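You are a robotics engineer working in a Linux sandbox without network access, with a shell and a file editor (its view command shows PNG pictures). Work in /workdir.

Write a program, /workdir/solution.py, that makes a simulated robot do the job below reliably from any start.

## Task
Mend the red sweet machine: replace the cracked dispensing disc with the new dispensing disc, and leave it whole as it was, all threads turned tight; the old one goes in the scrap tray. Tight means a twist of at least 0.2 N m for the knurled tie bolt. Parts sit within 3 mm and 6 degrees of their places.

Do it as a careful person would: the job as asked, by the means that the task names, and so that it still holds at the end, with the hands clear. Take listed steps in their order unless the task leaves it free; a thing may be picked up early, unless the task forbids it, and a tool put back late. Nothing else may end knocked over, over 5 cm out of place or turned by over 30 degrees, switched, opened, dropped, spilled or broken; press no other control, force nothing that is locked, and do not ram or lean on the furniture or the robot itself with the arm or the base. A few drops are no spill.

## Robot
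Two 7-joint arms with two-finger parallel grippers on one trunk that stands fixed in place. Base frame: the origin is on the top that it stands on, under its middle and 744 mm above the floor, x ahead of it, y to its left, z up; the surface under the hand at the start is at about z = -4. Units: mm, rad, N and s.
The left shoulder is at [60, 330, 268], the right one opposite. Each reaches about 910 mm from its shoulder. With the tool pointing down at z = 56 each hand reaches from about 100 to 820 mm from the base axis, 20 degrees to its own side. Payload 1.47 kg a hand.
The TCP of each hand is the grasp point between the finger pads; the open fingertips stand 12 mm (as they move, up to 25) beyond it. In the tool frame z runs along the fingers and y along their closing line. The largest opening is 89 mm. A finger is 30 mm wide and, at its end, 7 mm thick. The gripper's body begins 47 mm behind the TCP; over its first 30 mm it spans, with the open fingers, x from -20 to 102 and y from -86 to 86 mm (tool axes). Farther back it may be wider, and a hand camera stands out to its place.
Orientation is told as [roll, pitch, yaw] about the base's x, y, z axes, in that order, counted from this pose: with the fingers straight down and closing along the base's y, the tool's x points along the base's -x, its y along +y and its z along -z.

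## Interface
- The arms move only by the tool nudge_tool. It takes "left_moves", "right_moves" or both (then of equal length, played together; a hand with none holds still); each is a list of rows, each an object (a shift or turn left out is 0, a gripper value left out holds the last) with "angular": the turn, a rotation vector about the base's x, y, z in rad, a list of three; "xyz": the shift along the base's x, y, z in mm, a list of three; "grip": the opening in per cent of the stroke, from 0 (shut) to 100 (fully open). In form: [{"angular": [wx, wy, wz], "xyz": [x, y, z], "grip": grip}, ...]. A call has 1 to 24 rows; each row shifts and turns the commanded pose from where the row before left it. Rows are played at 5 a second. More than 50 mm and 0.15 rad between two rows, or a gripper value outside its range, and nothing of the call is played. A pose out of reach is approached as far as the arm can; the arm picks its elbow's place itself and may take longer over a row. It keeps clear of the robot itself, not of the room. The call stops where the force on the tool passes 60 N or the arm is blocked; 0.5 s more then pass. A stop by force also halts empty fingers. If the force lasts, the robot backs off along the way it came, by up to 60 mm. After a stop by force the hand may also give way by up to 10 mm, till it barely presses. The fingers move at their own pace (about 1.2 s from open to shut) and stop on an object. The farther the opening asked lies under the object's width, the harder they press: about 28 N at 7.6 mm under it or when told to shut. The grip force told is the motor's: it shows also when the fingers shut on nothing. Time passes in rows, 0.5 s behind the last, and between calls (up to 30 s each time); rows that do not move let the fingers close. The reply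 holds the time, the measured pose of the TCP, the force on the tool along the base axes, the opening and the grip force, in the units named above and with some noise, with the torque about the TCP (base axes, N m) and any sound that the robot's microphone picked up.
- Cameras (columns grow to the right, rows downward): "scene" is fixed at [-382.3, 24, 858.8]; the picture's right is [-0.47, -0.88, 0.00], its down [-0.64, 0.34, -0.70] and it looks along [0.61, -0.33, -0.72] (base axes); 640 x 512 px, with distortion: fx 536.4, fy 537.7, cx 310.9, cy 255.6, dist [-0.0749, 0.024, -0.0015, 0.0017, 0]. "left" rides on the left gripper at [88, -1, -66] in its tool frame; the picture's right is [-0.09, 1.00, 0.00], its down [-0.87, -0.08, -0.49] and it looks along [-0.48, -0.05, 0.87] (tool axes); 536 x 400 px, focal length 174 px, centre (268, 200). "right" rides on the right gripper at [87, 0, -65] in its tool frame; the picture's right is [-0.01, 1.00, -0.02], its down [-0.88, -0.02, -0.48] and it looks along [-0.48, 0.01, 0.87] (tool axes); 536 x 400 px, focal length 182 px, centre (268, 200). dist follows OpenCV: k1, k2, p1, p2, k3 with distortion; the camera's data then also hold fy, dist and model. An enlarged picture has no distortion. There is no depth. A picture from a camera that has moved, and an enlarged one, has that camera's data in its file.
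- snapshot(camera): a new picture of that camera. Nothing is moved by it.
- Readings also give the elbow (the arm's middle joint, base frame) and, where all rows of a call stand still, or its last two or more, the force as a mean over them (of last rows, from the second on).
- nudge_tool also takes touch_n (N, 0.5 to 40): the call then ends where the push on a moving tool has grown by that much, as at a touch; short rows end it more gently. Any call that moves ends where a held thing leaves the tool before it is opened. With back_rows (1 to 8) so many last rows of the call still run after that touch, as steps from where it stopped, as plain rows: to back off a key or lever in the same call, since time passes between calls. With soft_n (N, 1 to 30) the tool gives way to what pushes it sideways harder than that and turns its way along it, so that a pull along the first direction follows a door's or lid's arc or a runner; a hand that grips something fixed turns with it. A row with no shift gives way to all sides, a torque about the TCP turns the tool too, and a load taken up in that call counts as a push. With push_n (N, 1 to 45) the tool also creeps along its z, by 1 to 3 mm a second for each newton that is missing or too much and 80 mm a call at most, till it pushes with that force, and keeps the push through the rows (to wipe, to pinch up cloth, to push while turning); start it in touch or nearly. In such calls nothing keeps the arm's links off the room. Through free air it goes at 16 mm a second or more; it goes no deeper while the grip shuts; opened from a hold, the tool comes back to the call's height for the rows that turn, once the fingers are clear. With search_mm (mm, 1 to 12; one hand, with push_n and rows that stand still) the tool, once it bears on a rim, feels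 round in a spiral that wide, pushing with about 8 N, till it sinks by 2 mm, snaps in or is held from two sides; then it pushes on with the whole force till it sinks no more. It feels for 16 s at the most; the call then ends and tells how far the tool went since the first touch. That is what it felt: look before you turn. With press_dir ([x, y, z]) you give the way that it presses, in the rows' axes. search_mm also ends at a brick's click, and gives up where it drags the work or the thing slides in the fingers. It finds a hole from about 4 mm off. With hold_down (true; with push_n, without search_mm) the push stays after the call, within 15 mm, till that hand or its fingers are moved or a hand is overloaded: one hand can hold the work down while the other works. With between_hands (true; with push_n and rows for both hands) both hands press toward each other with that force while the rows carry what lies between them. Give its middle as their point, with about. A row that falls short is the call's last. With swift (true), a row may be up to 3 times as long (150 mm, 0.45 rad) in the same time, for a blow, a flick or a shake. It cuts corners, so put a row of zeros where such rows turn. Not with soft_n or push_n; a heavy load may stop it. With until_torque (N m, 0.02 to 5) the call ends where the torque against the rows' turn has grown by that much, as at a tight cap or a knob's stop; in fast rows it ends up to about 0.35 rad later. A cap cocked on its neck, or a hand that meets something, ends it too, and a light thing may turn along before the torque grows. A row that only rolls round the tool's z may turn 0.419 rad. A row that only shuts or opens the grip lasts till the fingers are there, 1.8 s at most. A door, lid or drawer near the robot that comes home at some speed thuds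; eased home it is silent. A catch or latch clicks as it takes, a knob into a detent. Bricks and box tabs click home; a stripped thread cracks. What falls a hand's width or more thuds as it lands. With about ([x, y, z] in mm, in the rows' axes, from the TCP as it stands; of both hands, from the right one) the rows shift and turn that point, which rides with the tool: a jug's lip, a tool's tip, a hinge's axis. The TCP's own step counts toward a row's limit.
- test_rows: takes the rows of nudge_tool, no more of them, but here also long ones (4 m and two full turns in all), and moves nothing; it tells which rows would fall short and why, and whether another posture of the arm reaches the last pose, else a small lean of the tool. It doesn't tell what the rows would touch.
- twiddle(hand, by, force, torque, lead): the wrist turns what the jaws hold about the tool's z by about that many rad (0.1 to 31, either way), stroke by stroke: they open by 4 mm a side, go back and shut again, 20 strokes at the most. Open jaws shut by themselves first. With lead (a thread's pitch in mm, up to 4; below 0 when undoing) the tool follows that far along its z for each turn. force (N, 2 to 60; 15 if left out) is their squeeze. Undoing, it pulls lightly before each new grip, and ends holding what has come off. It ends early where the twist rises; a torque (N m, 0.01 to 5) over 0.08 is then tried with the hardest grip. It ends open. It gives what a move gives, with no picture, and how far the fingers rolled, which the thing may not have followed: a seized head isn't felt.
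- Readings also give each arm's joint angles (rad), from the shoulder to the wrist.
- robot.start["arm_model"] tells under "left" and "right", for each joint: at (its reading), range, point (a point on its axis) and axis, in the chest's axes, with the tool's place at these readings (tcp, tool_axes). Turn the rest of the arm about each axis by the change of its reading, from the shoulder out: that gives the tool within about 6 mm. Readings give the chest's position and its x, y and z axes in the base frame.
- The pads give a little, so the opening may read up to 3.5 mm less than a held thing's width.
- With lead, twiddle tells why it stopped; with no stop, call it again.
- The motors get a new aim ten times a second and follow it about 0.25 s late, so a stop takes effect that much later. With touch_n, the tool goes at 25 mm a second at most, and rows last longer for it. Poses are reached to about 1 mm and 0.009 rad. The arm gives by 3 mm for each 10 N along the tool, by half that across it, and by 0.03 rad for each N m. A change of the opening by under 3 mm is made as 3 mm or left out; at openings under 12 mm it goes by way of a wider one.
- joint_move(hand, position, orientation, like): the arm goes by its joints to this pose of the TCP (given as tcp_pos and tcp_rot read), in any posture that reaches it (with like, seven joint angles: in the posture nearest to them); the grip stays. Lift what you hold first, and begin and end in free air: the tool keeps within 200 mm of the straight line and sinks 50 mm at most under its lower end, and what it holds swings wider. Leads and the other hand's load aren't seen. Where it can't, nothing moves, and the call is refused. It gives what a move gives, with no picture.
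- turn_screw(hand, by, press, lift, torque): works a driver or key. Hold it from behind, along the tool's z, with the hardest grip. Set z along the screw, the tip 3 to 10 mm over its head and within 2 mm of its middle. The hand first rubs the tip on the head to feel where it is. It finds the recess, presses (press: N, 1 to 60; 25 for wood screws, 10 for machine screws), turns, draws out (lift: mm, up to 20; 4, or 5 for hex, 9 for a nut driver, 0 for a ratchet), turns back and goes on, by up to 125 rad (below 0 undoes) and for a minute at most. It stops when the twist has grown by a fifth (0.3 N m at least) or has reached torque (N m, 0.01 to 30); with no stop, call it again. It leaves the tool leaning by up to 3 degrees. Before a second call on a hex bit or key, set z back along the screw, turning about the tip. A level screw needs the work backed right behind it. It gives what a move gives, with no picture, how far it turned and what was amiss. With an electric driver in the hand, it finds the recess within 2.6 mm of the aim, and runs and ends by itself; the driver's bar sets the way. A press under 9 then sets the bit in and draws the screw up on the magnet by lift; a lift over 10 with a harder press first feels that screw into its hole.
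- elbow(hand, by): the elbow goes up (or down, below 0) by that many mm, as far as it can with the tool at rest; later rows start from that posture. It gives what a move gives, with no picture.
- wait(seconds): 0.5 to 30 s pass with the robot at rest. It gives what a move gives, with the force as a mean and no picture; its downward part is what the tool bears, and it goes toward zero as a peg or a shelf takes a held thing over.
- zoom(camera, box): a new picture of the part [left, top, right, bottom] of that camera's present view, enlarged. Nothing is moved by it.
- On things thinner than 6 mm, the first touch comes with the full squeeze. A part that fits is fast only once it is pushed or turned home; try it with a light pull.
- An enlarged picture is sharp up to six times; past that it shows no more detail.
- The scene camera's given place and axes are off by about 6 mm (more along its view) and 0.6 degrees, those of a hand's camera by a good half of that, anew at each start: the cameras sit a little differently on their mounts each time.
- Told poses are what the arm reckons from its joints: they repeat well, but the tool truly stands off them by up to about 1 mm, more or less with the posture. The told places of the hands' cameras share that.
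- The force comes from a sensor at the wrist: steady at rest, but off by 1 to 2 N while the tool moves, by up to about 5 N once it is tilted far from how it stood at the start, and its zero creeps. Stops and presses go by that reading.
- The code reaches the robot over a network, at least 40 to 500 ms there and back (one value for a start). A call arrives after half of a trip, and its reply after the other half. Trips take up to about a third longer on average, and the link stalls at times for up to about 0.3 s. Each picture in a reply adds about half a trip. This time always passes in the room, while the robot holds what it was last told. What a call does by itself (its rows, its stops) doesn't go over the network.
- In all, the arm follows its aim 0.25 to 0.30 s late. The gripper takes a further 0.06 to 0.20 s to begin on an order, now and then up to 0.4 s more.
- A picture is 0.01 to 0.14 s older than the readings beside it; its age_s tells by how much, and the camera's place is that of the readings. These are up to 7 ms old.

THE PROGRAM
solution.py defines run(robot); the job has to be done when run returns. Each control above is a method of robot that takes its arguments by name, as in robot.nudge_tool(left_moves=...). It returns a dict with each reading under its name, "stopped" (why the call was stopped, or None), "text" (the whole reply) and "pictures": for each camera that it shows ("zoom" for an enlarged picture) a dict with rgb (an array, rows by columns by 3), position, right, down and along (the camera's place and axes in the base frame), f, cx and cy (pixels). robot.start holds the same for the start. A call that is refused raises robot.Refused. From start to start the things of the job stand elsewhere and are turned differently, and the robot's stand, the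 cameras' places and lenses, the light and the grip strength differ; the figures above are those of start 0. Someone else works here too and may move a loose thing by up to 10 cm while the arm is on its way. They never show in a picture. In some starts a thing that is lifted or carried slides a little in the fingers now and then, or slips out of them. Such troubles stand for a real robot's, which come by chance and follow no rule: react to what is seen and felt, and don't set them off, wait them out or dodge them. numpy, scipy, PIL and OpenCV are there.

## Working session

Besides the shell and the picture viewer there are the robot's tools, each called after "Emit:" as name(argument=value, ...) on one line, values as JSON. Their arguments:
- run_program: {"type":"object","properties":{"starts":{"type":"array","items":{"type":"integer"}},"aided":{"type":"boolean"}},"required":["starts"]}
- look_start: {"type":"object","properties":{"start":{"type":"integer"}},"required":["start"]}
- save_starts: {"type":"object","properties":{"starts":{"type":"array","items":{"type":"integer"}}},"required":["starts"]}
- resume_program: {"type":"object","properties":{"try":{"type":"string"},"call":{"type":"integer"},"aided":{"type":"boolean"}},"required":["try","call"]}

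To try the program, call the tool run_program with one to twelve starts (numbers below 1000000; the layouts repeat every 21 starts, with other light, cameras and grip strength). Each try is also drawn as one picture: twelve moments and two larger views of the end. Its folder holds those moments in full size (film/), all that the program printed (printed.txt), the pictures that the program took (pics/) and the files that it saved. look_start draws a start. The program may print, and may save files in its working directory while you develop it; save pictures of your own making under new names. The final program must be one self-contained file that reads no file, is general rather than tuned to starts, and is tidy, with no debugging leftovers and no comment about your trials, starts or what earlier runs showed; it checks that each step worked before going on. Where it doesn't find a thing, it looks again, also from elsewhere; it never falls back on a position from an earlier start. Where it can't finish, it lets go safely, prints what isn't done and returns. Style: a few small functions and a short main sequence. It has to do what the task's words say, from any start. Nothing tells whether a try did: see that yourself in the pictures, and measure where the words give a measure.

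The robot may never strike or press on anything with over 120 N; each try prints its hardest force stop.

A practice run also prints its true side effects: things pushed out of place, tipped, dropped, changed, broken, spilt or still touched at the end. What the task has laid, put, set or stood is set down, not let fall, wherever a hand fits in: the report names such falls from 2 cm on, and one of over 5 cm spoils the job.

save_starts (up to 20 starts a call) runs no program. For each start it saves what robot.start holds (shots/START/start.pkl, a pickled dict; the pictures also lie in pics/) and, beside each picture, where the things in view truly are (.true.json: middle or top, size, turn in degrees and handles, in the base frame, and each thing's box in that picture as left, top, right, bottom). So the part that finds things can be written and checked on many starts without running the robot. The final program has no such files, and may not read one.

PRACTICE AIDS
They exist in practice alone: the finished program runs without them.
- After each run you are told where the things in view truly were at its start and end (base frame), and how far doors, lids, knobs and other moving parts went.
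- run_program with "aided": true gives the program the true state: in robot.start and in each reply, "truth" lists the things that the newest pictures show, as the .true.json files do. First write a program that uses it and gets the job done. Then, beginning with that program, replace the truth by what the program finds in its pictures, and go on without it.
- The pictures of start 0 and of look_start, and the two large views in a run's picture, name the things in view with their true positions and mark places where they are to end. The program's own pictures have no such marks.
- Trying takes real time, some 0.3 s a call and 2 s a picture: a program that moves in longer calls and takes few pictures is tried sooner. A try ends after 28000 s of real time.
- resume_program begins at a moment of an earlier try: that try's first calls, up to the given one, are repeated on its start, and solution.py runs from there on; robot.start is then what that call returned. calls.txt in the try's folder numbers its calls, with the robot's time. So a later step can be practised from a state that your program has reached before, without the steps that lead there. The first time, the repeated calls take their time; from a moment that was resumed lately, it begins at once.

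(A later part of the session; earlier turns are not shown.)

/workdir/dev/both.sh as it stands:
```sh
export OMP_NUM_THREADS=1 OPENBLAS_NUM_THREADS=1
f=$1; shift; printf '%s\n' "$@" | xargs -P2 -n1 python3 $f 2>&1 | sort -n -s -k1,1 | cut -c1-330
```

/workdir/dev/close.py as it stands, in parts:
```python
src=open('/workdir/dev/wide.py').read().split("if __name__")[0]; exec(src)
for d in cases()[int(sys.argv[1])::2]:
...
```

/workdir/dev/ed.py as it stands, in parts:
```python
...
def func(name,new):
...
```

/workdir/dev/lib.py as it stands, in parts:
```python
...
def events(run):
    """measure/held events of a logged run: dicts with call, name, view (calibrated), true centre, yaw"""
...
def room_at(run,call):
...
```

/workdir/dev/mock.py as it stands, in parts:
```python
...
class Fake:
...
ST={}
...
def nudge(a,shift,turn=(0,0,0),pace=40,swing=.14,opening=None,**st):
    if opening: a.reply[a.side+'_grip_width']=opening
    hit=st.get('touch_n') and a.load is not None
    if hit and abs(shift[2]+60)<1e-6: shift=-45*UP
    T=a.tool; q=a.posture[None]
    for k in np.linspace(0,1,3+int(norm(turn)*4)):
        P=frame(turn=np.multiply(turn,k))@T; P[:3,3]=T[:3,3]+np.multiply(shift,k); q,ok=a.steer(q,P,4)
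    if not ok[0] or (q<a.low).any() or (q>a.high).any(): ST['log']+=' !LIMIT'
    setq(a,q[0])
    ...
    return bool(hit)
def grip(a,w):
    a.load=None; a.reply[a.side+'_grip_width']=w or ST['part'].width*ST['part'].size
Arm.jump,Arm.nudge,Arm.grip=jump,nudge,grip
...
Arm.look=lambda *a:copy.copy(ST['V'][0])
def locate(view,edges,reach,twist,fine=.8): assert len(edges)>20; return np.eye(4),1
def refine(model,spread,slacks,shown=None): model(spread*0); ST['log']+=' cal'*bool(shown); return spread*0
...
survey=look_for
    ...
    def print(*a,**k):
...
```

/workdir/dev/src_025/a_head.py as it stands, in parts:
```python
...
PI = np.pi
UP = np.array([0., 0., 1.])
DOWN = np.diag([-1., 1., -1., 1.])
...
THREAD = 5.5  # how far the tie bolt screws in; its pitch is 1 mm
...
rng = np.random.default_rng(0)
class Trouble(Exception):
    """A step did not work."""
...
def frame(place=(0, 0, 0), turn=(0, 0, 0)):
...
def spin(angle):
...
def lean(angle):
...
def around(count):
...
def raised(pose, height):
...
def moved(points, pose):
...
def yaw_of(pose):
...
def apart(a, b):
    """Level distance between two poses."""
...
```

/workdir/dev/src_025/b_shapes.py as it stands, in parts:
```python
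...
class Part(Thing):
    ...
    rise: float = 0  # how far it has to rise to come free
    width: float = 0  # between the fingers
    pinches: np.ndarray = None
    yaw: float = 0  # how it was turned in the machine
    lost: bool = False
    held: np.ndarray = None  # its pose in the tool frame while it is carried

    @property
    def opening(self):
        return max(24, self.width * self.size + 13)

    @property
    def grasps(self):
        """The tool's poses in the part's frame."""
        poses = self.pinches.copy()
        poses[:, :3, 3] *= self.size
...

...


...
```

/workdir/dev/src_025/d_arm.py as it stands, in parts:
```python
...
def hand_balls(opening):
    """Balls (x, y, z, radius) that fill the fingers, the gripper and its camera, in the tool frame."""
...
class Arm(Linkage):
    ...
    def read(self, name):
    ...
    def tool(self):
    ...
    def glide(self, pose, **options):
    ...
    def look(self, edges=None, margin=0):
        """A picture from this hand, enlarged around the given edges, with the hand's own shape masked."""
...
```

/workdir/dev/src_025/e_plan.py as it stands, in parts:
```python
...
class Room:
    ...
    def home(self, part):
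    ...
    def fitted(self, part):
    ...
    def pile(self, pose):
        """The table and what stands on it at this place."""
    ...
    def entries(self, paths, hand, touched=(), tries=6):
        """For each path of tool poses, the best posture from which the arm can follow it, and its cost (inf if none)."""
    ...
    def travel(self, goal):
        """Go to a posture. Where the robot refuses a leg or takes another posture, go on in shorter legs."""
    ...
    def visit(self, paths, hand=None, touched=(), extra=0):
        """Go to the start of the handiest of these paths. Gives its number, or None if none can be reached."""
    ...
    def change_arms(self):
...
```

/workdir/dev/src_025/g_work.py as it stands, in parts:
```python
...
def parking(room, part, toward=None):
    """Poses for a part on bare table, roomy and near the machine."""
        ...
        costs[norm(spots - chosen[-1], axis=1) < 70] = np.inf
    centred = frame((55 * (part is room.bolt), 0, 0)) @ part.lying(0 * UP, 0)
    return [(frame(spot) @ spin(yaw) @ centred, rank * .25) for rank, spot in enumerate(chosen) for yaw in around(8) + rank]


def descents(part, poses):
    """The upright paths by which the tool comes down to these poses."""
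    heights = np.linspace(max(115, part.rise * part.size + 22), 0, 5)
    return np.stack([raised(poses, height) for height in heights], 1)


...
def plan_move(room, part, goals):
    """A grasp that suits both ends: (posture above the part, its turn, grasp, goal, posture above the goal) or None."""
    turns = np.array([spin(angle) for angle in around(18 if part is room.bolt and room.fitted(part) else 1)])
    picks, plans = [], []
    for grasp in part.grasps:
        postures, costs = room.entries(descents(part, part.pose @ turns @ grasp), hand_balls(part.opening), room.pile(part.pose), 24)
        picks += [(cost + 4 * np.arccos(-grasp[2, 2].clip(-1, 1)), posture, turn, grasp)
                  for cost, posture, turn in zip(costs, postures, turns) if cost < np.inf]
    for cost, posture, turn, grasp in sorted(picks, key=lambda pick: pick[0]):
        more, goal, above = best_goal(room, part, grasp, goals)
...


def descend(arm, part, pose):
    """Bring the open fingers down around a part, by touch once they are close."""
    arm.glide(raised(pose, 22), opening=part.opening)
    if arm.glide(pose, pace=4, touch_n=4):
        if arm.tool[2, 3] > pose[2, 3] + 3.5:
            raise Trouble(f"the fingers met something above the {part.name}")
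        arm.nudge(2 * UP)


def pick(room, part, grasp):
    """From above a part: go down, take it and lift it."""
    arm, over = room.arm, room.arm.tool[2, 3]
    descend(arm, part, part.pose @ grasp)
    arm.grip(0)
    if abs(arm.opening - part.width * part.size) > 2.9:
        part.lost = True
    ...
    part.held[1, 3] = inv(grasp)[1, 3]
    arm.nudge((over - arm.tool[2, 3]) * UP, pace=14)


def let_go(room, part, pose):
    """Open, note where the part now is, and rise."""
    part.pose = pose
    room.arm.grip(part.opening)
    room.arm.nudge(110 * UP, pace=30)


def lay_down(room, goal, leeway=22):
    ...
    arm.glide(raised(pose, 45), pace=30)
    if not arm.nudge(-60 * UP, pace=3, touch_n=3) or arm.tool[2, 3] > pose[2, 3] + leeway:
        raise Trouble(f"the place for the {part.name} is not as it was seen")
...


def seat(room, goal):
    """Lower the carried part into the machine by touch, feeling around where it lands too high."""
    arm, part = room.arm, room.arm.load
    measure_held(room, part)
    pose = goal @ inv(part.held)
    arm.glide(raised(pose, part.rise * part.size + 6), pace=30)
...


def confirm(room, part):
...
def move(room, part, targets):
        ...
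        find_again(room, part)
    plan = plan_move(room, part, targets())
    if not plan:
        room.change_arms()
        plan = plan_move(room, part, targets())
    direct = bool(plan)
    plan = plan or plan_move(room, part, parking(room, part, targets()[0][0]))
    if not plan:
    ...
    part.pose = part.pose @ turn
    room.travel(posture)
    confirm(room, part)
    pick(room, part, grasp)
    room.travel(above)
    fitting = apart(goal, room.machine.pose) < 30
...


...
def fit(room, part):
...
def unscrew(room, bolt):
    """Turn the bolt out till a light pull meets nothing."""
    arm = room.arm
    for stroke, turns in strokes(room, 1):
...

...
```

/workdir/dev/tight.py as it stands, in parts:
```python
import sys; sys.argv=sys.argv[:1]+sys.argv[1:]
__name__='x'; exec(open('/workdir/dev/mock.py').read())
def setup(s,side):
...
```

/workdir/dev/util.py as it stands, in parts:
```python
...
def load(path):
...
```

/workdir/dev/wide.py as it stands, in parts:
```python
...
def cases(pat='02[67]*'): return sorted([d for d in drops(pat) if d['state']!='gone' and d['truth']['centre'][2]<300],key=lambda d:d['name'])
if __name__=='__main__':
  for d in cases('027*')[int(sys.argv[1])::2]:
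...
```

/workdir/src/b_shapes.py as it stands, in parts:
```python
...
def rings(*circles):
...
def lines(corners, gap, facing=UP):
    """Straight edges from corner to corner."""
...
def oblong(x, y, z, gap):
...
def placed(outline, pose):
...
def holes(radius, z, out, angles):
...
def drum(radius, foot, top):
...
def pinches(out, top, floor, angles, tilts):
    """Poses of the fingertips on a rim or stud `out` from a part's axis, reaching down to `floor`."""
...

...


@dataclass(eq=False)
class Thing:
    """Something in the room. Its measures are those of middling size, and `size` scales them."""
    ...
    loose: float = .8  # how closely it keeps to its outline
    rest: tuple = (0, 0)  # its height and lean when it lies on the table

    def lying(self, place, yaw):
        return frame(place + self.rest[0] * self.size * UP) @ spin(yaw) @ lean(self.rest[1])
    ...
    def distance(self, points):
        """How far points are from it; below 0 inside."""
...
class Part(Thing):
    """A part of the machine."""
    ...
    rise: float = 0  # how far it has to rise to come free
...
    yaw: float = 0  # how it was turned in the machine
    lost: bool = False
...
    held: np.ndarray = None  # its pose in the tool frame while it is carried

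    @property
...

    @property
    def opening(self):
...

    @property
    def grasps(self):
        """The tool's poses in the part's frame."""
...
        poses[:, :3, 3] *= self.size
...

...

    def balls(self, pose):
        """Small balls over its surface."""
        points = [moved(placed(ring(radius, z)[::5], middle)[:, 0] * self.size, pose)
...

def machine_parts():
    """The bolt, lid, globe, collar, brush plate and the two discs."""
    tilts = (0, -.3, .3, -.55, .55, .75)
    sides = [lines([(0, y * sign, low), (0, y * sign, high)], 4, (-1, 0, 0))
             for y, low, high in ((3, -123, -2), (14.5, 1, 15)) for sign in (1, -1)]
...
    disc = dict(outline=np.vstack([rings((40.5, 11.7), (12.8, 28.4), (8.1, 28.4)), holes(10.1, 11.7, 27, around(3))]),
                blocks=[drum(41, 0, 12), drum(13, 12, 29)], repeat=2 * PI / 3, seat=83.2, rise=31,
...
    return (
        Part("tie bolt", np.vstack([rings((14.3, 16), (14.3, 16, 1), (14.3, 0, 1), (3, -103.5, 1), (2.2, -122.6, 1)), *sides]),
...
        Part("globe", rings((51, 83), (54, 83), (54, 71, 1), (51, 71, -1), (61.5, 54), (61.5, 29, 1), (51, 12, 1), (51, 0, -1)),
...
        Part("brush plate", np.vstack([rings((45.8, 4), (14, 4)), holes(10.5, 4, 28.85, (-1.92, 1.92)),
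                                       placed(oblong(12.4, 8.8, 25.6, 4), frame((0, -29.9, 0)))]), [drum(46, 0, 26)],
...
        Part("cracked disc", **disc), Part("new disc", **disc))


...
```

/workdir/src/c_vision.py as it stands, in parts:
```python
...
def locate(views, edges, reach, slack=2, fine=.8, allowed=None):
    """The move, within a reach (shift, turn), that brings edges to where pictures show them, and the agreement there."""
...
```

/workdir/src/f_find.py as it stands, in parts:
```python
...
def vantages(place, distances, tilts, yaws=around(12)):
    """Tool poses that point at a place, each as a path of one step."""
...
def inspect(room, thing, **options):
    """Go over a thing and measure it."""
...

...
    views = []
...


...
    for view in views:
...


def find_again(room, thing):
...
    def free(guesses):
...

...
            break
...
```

```bash
cd /workdir; python3 - <<'E'
import sys; sys.path.insert(0,'dev'); from ed import *
# shapes
sub('''@dataclass(eq=False)
class Thing:''','''def bites(radius, z):
    """Poses of the fingertips on both faces of a flat rim, on its -x side."""
    return np.array([frame((6 - radius, 0, z)) @ lean(slant - PI / 2) @ DOWN @ spin(flip) @ frame(8 * UP)
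                     for slant, flip in product((0, .35, .7), (PI / 2, -PI / 2))])


@dataclass(eq=False)
class Thing:''')
sub('''    width: float = 0  # between the fingers
    pinches: np.ndarray = None
    yaw: float = 0  # how it was turned in the machine
    lost: bool = False
    held: np.ndarray = None  # its pose in the tool frame while it is carried

    @property
    def opening(self):
        return max(24, self.width * self.size + 13)
''','''    holds: list = ()  # (width, fingertip poses): the usual hold, and one for when it is upturned
    underside: list = ()  # its outline from below, where that is unlike the one from above
    yaw: float = 0  # how it was turned in the machine
    lost: bool = False
    askew: bool = False  # it lies as it happened to land
    upturned: bool = False
    held: np.ndarray = None  # its pose in the tool frame while it is carried

    @property
    def width(self):
        return self.holds[self.upturned][0] * self.size

    @property
    def opening(self):
        return max(32 if self.askew else 24, self.width + 13)
''')
sub('poses = self.pinches.copy()','poses = self.holds[self.upturned][1].copy()')
sub('''    def balls(self, pose):
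        """Small''','''    def backed(self, poses, distance):
        """Tool poses drawn back from it: upward, or along the fingers where it lies askew."""
        return poses @ frame(-distance * UP) if self.askew else raised(poses, distance)

    def balls(self, pose):
        """Small''')
func('machine_parts','''def machine_parts():
    """The bolt, lid, globe, collar, brush plate and the two discs."""
    tilts = (0, -.3, .3, -.55, .55, .75)
    sides = [lines([(0, y * sign, low), (0, y * sign, high)], 4, (-1, 0, 0))
             for y, low, high in ((3, -123, -2), (14.5, 1, 15)) for sign in (1, -1)]
    knob, shaft = (frame(z * UP) @ lean(tilt) @ DOWN @ frame(6.5 * UP)[None] for z, tilt in ((8, -.87), (-90, -2.2)))
    disc = dict(outline=np.vstack([rings((40.5, 11.7), (12.8, 28.4), (8.1, 28.4)), holes(10.1, 11.7, 27, around(3))]),
                blocks=[drum(41, 0, 12), drum(13, 12, 29)], repeat=2 * PI / 3, seat=83.2, rise=31,
                holds=[(24.5, pinches(0, 31, 15, around(12), tilts)), (11.7, bites(40.5, 6))])
    return (
        Part("tie bolt", np.vstack([rings((14.3, 16), (14.3, 16, 1), (14.3, 0, 1), (3, -103.5, 1), (2.2, -122.6, 1)), *sides]),
             [drum(15, 0, 16), drum(3, -123, 0)], 2 * PI, seat=222.3 + THREAD, rise=118, rest=(14.5, 1.476),
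             holds=[(29.2, knob), (6, shaft)]),
        Part("lid", rings((56.75, 10.8), (13.7, 38.5), (5.2, 38.5)), [drum(57, 0, 22), drum(14, 22, 39)], seat=183.8, rise=8,
             holds=[(26, pinches(0, 41, 27.5, around(12), tilts[:3])), (14, bites(56.75, 14))]),
        Part("globe", rings((51, 83), (54, 83), (54, 71, 1), (51, 71, -1), (61.5, 54), (61.5, 29, 1), (51, 12, 1), (51, 0, -1)),
             [drum(62, 0, 83)], least=.13, seat=107.8, rise=15, holds=[(3.8, pinches(51.6, 84, 73.5, around(12), tilts[:3]))]),
        Part("collar", rings((58.85, 33.3), (56.25, 33.3), (43, 24.3), (58.85, 0, 1)), [drum(59, 0, 34)], seat=83.3, rise=40,
             underside=[placed(rings((58.85, 0), (52, 0), (43, -22)), lean(PI))],
             holds=[(17, pinches(49.5, 33, 19, (-2.3, -1.9, -1.5, 1.5, 1.9, 2.3), tilts[:3])),
                    (8, lean(PI) @ pinches(55, 0, -14, [PI / 2], [0]))]),
        Part("brush plate", np.vstack([rings((45.8, 4), (14, 4)), holes(10.5, 4, 28.85, (-1.92, 1.92)),
                                       placed(oblong(12.4, 8.8, 25.6, 4), frame((0, -29.9, 0)))]), [drum(46, 0, 26)],
             2 * PI, seat=96.8, rise=15, holds=[(17, pinches(29.9, 26, 16, [0], tilts[:5])), (4, bites(45.8, 2))]),
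        Part("cracked disc", **disc), Part("new disc", **disc))
''')
func('find_again','''def look_from_three_sides(room, edges, distance, margin):
    views = []
    for side in around(3) + rng.uniform(0, 2 * PI):
        paths = vantages(edges[:, 0].mean(0), (distance, 1.3 * distance), (-.45, -.2, .1)) @ lean(distance / 800)
        room.visit(paths, extra=np.resize(np.add.outer((0, 1, 2), -4 * np.cos(around(12) - side)), len(paths)))
        views.append(room.arm.look(edges, margin))
    return views


def study(room, part, rough):
    """Look closely at a part that may lie any way up. Gives the agreement, its pose and whether it is upturned."""
    views, heights, fits = look_from_three_sides(room, part.edges(rough), 140, 25), part.outline[:, 0, 2], []
    for view in views:
        view.pose = inv(rough) @ view.pose
    flip = frame((heights.min() + heights.max()) * part.size * UP) @ lean(PI)
    for outline, face in product([part.outline, *part.underside], (np.eye(4), flip)):
        change, score = locate(views, placed(outline * part.size, face), (12, 12, 12, .3, .3, part.repeat / 2), 4, 1)
        fits.append((score, change @ face))
    score, best = max(fits, key=lambda fit: fit[0])
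    crown = locate(views, part.edges(best)[heights > heights.max() - 1], (1, 1, 1, 0, 0, 0))[1]
    pose = rough @ best
    upturned = len(part.holds) > 1 and bool(crown < .15 or pose[2, 2] < -.6)
    if pose[2, 2] < .99 and (upturned or part is room.bolt or not part.repeat):
        pose = pose @ spin(np.arctan2(*-pose[2, 1::-1]))  # its -x side counts as the upper one
    return score, pose, upturned


def find_again(room, thing):
    """Search for a thing that has fallen or been moved, zone by zone outward from where it was."""
    def free(guesses):
        return room.distance(guesses[:, :3], [thing, room.tray, *room.pile(room.machine.pose)]) > 0

    last, tumbles, best = thing.pose, thing in room.parts, 1.3 * thing.least
    places = moved(np.array(list(product(range(-480, 481, 320), (-280, 0, 280), [0.]))), room.table.pose)
    zones = [thing.lying(place, yaw_of(last)) for place in (np.r_[last[:2, 3], places[0, 2]], *places)]
    for zone in sorted(zones + ([room.home(thing)] if tumbles else []), key=lambda zone: apart(zone, last)):
        if thing.pose is not last and apart(zone, last) > 60:
            break
        edges = thing.edges(raised(zone, 30 * tumbles)) * [[1], [1], [0]]
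        reach = 170, 170, *np.multiply(tumbles, (34, 1.6, 1.6)), thing.repeat / 2
        change, score = locate(look_from_three_sides(room, edges, 280, 200), edges, reach, 7, 1 + thing.loose, free)
        rough = change @ raised(zone, 30 * tumbles)
        if score > best and not tumbles:
            thing.pose = rough
        elif score > 1.3 * thing.least:
            score, pose, upturned = study(room, thing, rough)
            if score > best:
                best, thing.pose, thing.upturned, thing.askew, thing.lost = score, pose, upturned, True, False
    if thing.pose is last:
        raise Trouble(f"the {thing.name} is lost")
''')
E
cat > dev/falsepos.py <<'E'
src=open('/workdir/dev/wide.py').read().split("if __name__")[0]; exec(src)
run='025_start'+sys.argv[1]; Ev=events(run); room=room_at(run,60); out=''
for gone,seen in zip(room.parts[:5],(['lid'],['globe'],['collar','brush plate'],['brush plate'],['cracked disc','new disc'])):
    es=[e for e in Ev if e['kind']=='measure' and e['name'] in seen and norm(e['pos'][:2]-room.machine.pose[:2,3])<20]
    if gone is room.bolt: es=es[1:3]
    if gone is room.globe: es=[es[0],es[1],es[-1]]
    if gone is room.collar: es=es[1:]
    V=[e['view'] for e in es]; zone=raised(room.home(gone),30)
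    import copy
    ch,s=locate(V,gone.edges(zone)*[[1],[1],[0]],(60,60,34,1.6,1.6,gone.repeat/2),7,1.8)
    look_from_three_sides=lambda *a:[copy.copy(v) for v in V]
    s2,pose,up=study(room,gone,ch@zone); out+=f' | {gone.name[-5:]} {s:.2f} {s2:.2f} dz{pose[2,3]-zone[2,3]+30:.0f} t{np.degrees(np.arccos(pose[2,2])):.0f} {"U"*up}'
print(sys.argv[1],out)
E
time bash dev/both.sh dev/falsepos.py 22 23 27 36 38 47
```

```text
22  |  bolt 0.33 0.27 dz-75 t145 U | lid 0.29 0.24 dz24 t69  | globe 0.19 0.09 dz15 t44  | ollar 0.33 0.31 dz46 t113 U | plate 0.38 0.31 dz1 t64 U
23  |  bolt 0.53 0.57 dz-32 t23  | lid 0.32 0.28 dz12 t67  | globe 0.18 0.09 dz82 t156  | ollar 0.29 0.31 dz46 t113 U | plate 0.43 0.36 dz7 t62 U
27  |  bolt 0.37 0.35 dz-15 t23  | lid 0.33 0.29 dz15 t58  | globe 0.22 0.11 dz3 t34  | ollar 0.33 0.32 dz43 t112 U | plate 0.41 0.35 dz1 t59 U
36  |  bolt 0.32 0.34 dz-17 t25  | lid 0.27 0.16 dz17 t60  | globe 0.20 0.10 dz15 t43  | ollar 0.25 0.21 dz-6 t11  | plate 0.44 0.45 dz1 t76 U
38  |  bolt 0.37 0.42 dz-55 t149 U | lid 0.38 0.33 dz6 t70  | globe 0.18 0.13 dz-11 t25  | ollar 0.27 0.26 dz47 t114 U | plate 0.38 0.30 dz2 t19 U
47  |  bolt 0.35 0.37 dz-22 t24  | lid 0.26 0.25 dz18 t72  | globe 0.17 0.12 dz-16 t17  | ollar 0.20 0.19 dz-9 t22  | plate 0.35 0.28 dz-2 t12 U
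real	2m55.725s
user	5m32.076s
sys	0m5.046s
```

```bash
cd /workdir; python3 - <<'E'
import sys; sys.path.insert(0,'dev'); from ed import *
sub('''    askew: bool = False  # it lies as it happened to land
''','')
sub('''when it lies on the table
''','''when it lies on the table
    askew: bool = False  # it has come to lie otherwise
''')
func('study','''def study(room, part, rough):
    """Look closely at a part that may lie any way up. Gives the agreement, its pose, and if it is askew and upturned."""
    views, heights, fits = look_from_three_sides(room, part.edges(rough), 140, 25), part.outline[:, 0, 2], []
    for view in views:
        view.pose = inv(rough) @ view.pose
    flip = frame((heights.min() + heights.max()) * part.size * UP) @ lean(PI)
    for outline, face in product([part.outline, *part.underside], (np.eye(4), flip)):
        change, score = locate(views, placed(outline * part.size, face), (12, 12, 12, .3, .3, part.repeat / 2), 4, 1)
        fits.append((score, change @ face))
    score, best = max(fits, key=lambda fit: fit[0])
    crown = locate(views, part.edges(best)[heights > heights.max() - 1], (1, 1, 1, 0, 0, 0))[1]
    pose = rough @ best
    heading, tilt, roll = Rotation.from_matrix(pose[:3, :3]).as_euler("ZYZ")
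    upturned = len(part.holds) > 1 and bool(crown < .15 or tilt > 2.2)
    askew = upturned or abs(tilt - part.rest[1]) > .06
    if tilt > .15 and (upturned or part is room.bolt or not part.repeat):
        roll = 0  # it makes no difference, and puts the -x side uppermost
    return score, frame(pose[:3, 3]) @ spin(heading) @ lean(tilt if askew else part.rest[1]) @ spin(roll), askew, upturned
''')
func('find_again','''def find_again(room, thing):
    """Search for a thing that has fallen or been moved, zone by zone outward from where it was."""
    def free(guesses):
        return room.distance(guesses[:, :3], [thing, room.tray, *room.pile(room.machine.pose)]) > 0

    last, tumbles, best = thing.pose, thing in room.parts, 1.3 * thing.least
    places = moved(np.array(list(product(range(-480, 481, 320), (-280, 0, 280), [0.]))), room.table.pose)
    zones = [thing.lying(place, yaw_of(last)) for place in (np.r_[last[:2, 3], places[0, 2]], *places)]
    reach = 170, 170, *np.multiply(tumbles, (34, 1.6, 1.6)), thing.repeat / 2
    for zone in sorted(zones + ([room.home(thing)] if tumbles else []), key=lambda zone: apart(zone, last)):
        if thing.pose is not last and apart(zone, last) > 60:
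            break
        zone = raised(zone, 30 * tumbles)
        edges = thing.edges(zone) * [[1], [1], [0]]
        change, score = locate(look_from_three_sides(room, edges, 280, 200), edges, reach, 7, 1 + thing.loose, free)
        found = change @ zone, False, False
        if score > 1.3 * thing.least and tumbles:
            score, *found = study(room, thing, found[0])
        if score > best:
            best, (thing.pose, thing.askew, thing.upturned) = score, found
    if thing.pose is last:
        raise Trouble(f"the {thing.name} is lost")
    thing.lost = not (thing.askew or inspect(room, thing))
''')
sub('''    centred = frame((55 * (part is room.bolt), 0, 0)) @ part.lying(0 * UP, 0)
    return [(frame(spot) @ spin(yaw) @ centred, rank * .25) for rank, spot in enumerate(chosen) for yaw in around(8) + rank]
''','''    ways = [(frame((55 * (part is room.bolt), 0, 0)) @ part.lying(0 * UP, 0), 0)]
    if part.upturned:  # on its edge, and tipped on as far as the hand can go
        ways = [(raised(pose, -part.balls(pose)[:, 2].min()), 10 * pose[2, 2] * part.pose[2, 2])
                for pose in map(lean, np.linspace(PI / 2, 2.7, 5))]
    return [(frame(spot) @ spin(yaw) @ pose, cost + rank * .25)
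            for rank, spot in enumerate(chosen) for yaw in around(8) + rank for pose, cost in ways]
''')
func('descents','''def descents(part, poses):
    """The paths by which the tool brings a part down to these poses and then leaves it."""
    heights = np.linspace(max(115, part.rise * part.size + 22), 0, 5)
    return np.stack([raised(poses, height) for height in heights] + [part.backed(poses, way) for way in heights[2::-2]], 1)
''')
sub('''around(18 if part is room.bolt and room.fitted(part) else 1)])''','''around(18 if part.upturned or part is room.bolt and room.fitted(part) else 1)])''')
sub('''        postures, costs = room.entries(descents(part, part.pose @ turns @ grasp), hand_balls(part.opening), room.pile(part.pose), 24)
        picks += [(cost + 4 * np.arccos(-grasp[2, 2].clip(-1, 1)), posture, turn, grasp)
                  for cost, posture, turn in zip(costs, postures, turns) if cost < np.inf]
''','''        poses, slant = part.pose @ turns @ grasp, np.arctan2(norm(grasp[:2, 2]), abs(grasp[2, 2]))
        postures, costs = room.entries(descents(part, poses)[:, ::-1], hand_balls(part.opening), room.pile(part.pose), 24)
        costs += 4 * min(slant, PI / 2 - slant) - part.askew * rng.normal(poses[:, 2, 3], 3) / 4
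        picks += [(cost, posture, turn, grasp) for cost, posture, turn in zip(costs, postures, turns) if cost < np.inf]
''')
func('descend','''def descend(arm, part, pose):
    """Bring the open fingers around a part, by touch once they are close."""
    arm.glide(part.backed(pose, 80 if part.askew else 22), opening=part.opening)
    if arm.glide(pose, pace=4, touch_n=4):
        if norm((arm.tool - pose)[:3, 3]) > 4 + 5 * part.upturned:
            part.lost = True
            raise Trouble(f"the fingers met something on their way to the {part.name}")
        arm.glide(part.backed(arm.tool, 2))
''')
sub('arm, over = room.arm, room.arm.tool[2, 3]','arm = room.arm')
sub('abs(arm.opening - part.width * part.size) > 2.9:','abs(arm.opening - part.width) > 2.9 + 2 * part.askew + 8 * part.upturned:')
sub('arm.nudge((over - arm.tool[2, 3]) * UP, pace=14)','arm.nudge(part.lift * UP, pace=14)')
sub('np.linspace(max(115, part.rise * part.size + 22), 0, 5)','np.linspace(part.lift, 0, 5)')
sub('''    @property
    def grasps(self):''','''    @property
    def lift(self):
        return max(115, self.rise * self.size + 22)

    @property
    def grasps(self):''')
func('let_go','''def let_go(room, part, pose):
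    """Open, draw back, and note where the part now is. One that was turned over has to be looked for."""
    clear = part.backed(room.arm.tool, 110)
    room.arm.grip(part.opening)
    part.pose, part.lost, part.askew, part.upturned = pose, part.upturned, False, False
    room.arm.glide(clear, pace=30)
''')
sub('arm.nudge(-60 * UP, pace=3, touch_n=3)','arm.nudge(-85 * UP, pace=3, touch_n=3)')
sub('''    plan = plan_move(room, part, targets())
    if not plan:
        room.change_arms()
        plan = plan_move(room, part, targets())
    direct = bool(plan)
''','''    goals = (lambda: parking(room, part)) if part.upturned else targets
    plan = plan_move(room, part, goals())
    if not plan:
        room.change_arms()
        plan = plan_move(room, part, goals())
    direct = bool(plan)
''')
sub('''    room.travel(posture)
    confirm(room, part)
''','''    room.travel(posture)
    if not part.askew:
        confirm(room, part)
''')
sub('''(room, goal)
    confirm(room, part)
''','''(room, goal)
    if part.lost:
        return False
    confirm(room, part)
''')
s=open('dev/mock.py').read()
s=s.replace("shift[2]+60","shift[2]+85").replace("ST['part'].width*ST['part'].size","ST['part'].width").replace("def locate(view,edges,reach,twist,fine=.8): assert len(edges)>20;","def locate(views,edges,reach,*a): assert len(edges)>20 and len(reach)==6;")
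open('dev/mock.py','w').write(s)
E
cat > dev/mock2.py <<'E'
"""dry run with every part falling askew once"""
main=__name__; __name__='x'; exec(open('/workdir/dev/mock.py').read())
TILTS={'tie bolt':[180,105],'lid':[147,30],'globe':[90,15],'collar':[180,53],'brush plate':[162,150],'cracked disc':[180,90],'new disc':[149,180]}
def find_again(room,p):
    t=np.radians(ST.pop('tilt',None) or (90 if p is room.collar else np.degrees(p.rest[1]))); up=bool(t>2.2)
    if up and p not in(room.bolt,room.collar): t=PI-t
    R=spin(rng.uniform(0,7))@lean(t); p.pose=frame(np.r_[p.pose[:2,3],room.table.pose[2,3]-p.balls(R)[:,2].min()+17*(t<.1 and up)])@R
    p.lost,p.askew,p.upturned=False,up or abs(t-p.rest[1])>.06,up
_mv=move; done=set()
def move(room,p,tg):
    if p not in done and not room.fitted(p) or p is room.old and p not in done:
        done.add(p); p.lost=True; ST['tilt']=TILTS[p.name][ST['s']%2]; ST['log']+=' [%d]'%ST['tilt']
        if p is room.old: p.pose=parking(room,p)[0][0]
    return _mv(room,p,tg)
_ld=lay_down
def lay_down(room,goal,*a):
    if room.arm.load.upturned: ST['log']+='(%d,%d)'%(np.degrees(np.arccos(goal[2,2])),np.degrees(np.arcsin(-room.arm.tool[2,2])))
    _ld(room,goal,*a)
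s=int(sys.argv[1]); ST.update(s=s,jumps=0,path=0,log=''); t=time.time()
def print(*a,**k):
    if k: __builtins__.print(*a,**k)
    else: ST['log']+=' <'+' '.join(a)+'>'
run(Fake(util.survey(s)[2][0])); L=ST['log']
print(s,L[L.find(' ['):].split('> <Not')[0],'cpu',round(time.time()-t),flush=True)
E
time bash dev/both.sh dev/mock2.py 43 44 45 46 48 49
```

```text
43  [90] <Not done: scrap the cracked disc cpu 44
44  [180] R:cra0(122,17) R:cra-17 [149] R:new0(122,17) R:new0 [162] R:bru0(122,17) R:bru0 [180] R:col0(89,0) <Not done: fit the collar cpu 41
45  [90] L:cra-32 [180] NOROUTE <Trying again: no clear way was found for the arm.> NOROUTE <Trying again: no clear way was found for the arm.> NOROUTE <Trying again: no clear way was found for the arm.> NOROUTE <Trying again: no clear way was found for the arm.> NOROUTE <Trying again: no clear way was found for the arm.> NOROUT
46  [180] NOROUTE <Trying again: no clear way was found for the arm.> NOROUTE <Trying again: no clear way was found for the arm.> NOROUTE <Trying again: no clear way was found for the arm.> R:cra0(122,17) R:cra17 [149] R:new0(122,17) R:new32 [162] R:bru0(122,17) R:bru32 R:bru0 [180] R:col0(89,0) <Not done: fit the collar cpu 114
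48  [180] L:cra0(122,17) L:cra43 [149] L:new0(138,21) L:new0 [162] L:bru0(122,17) L:bru0 [180] L:col0(89,0) L:col-17 [90] <Not done: fit the globe cpu 54
49  [90] <Not done: scrap the cracked disc cpu 50
real	3m57.120s
user	7m17.542s
sys	0m1.885s
```

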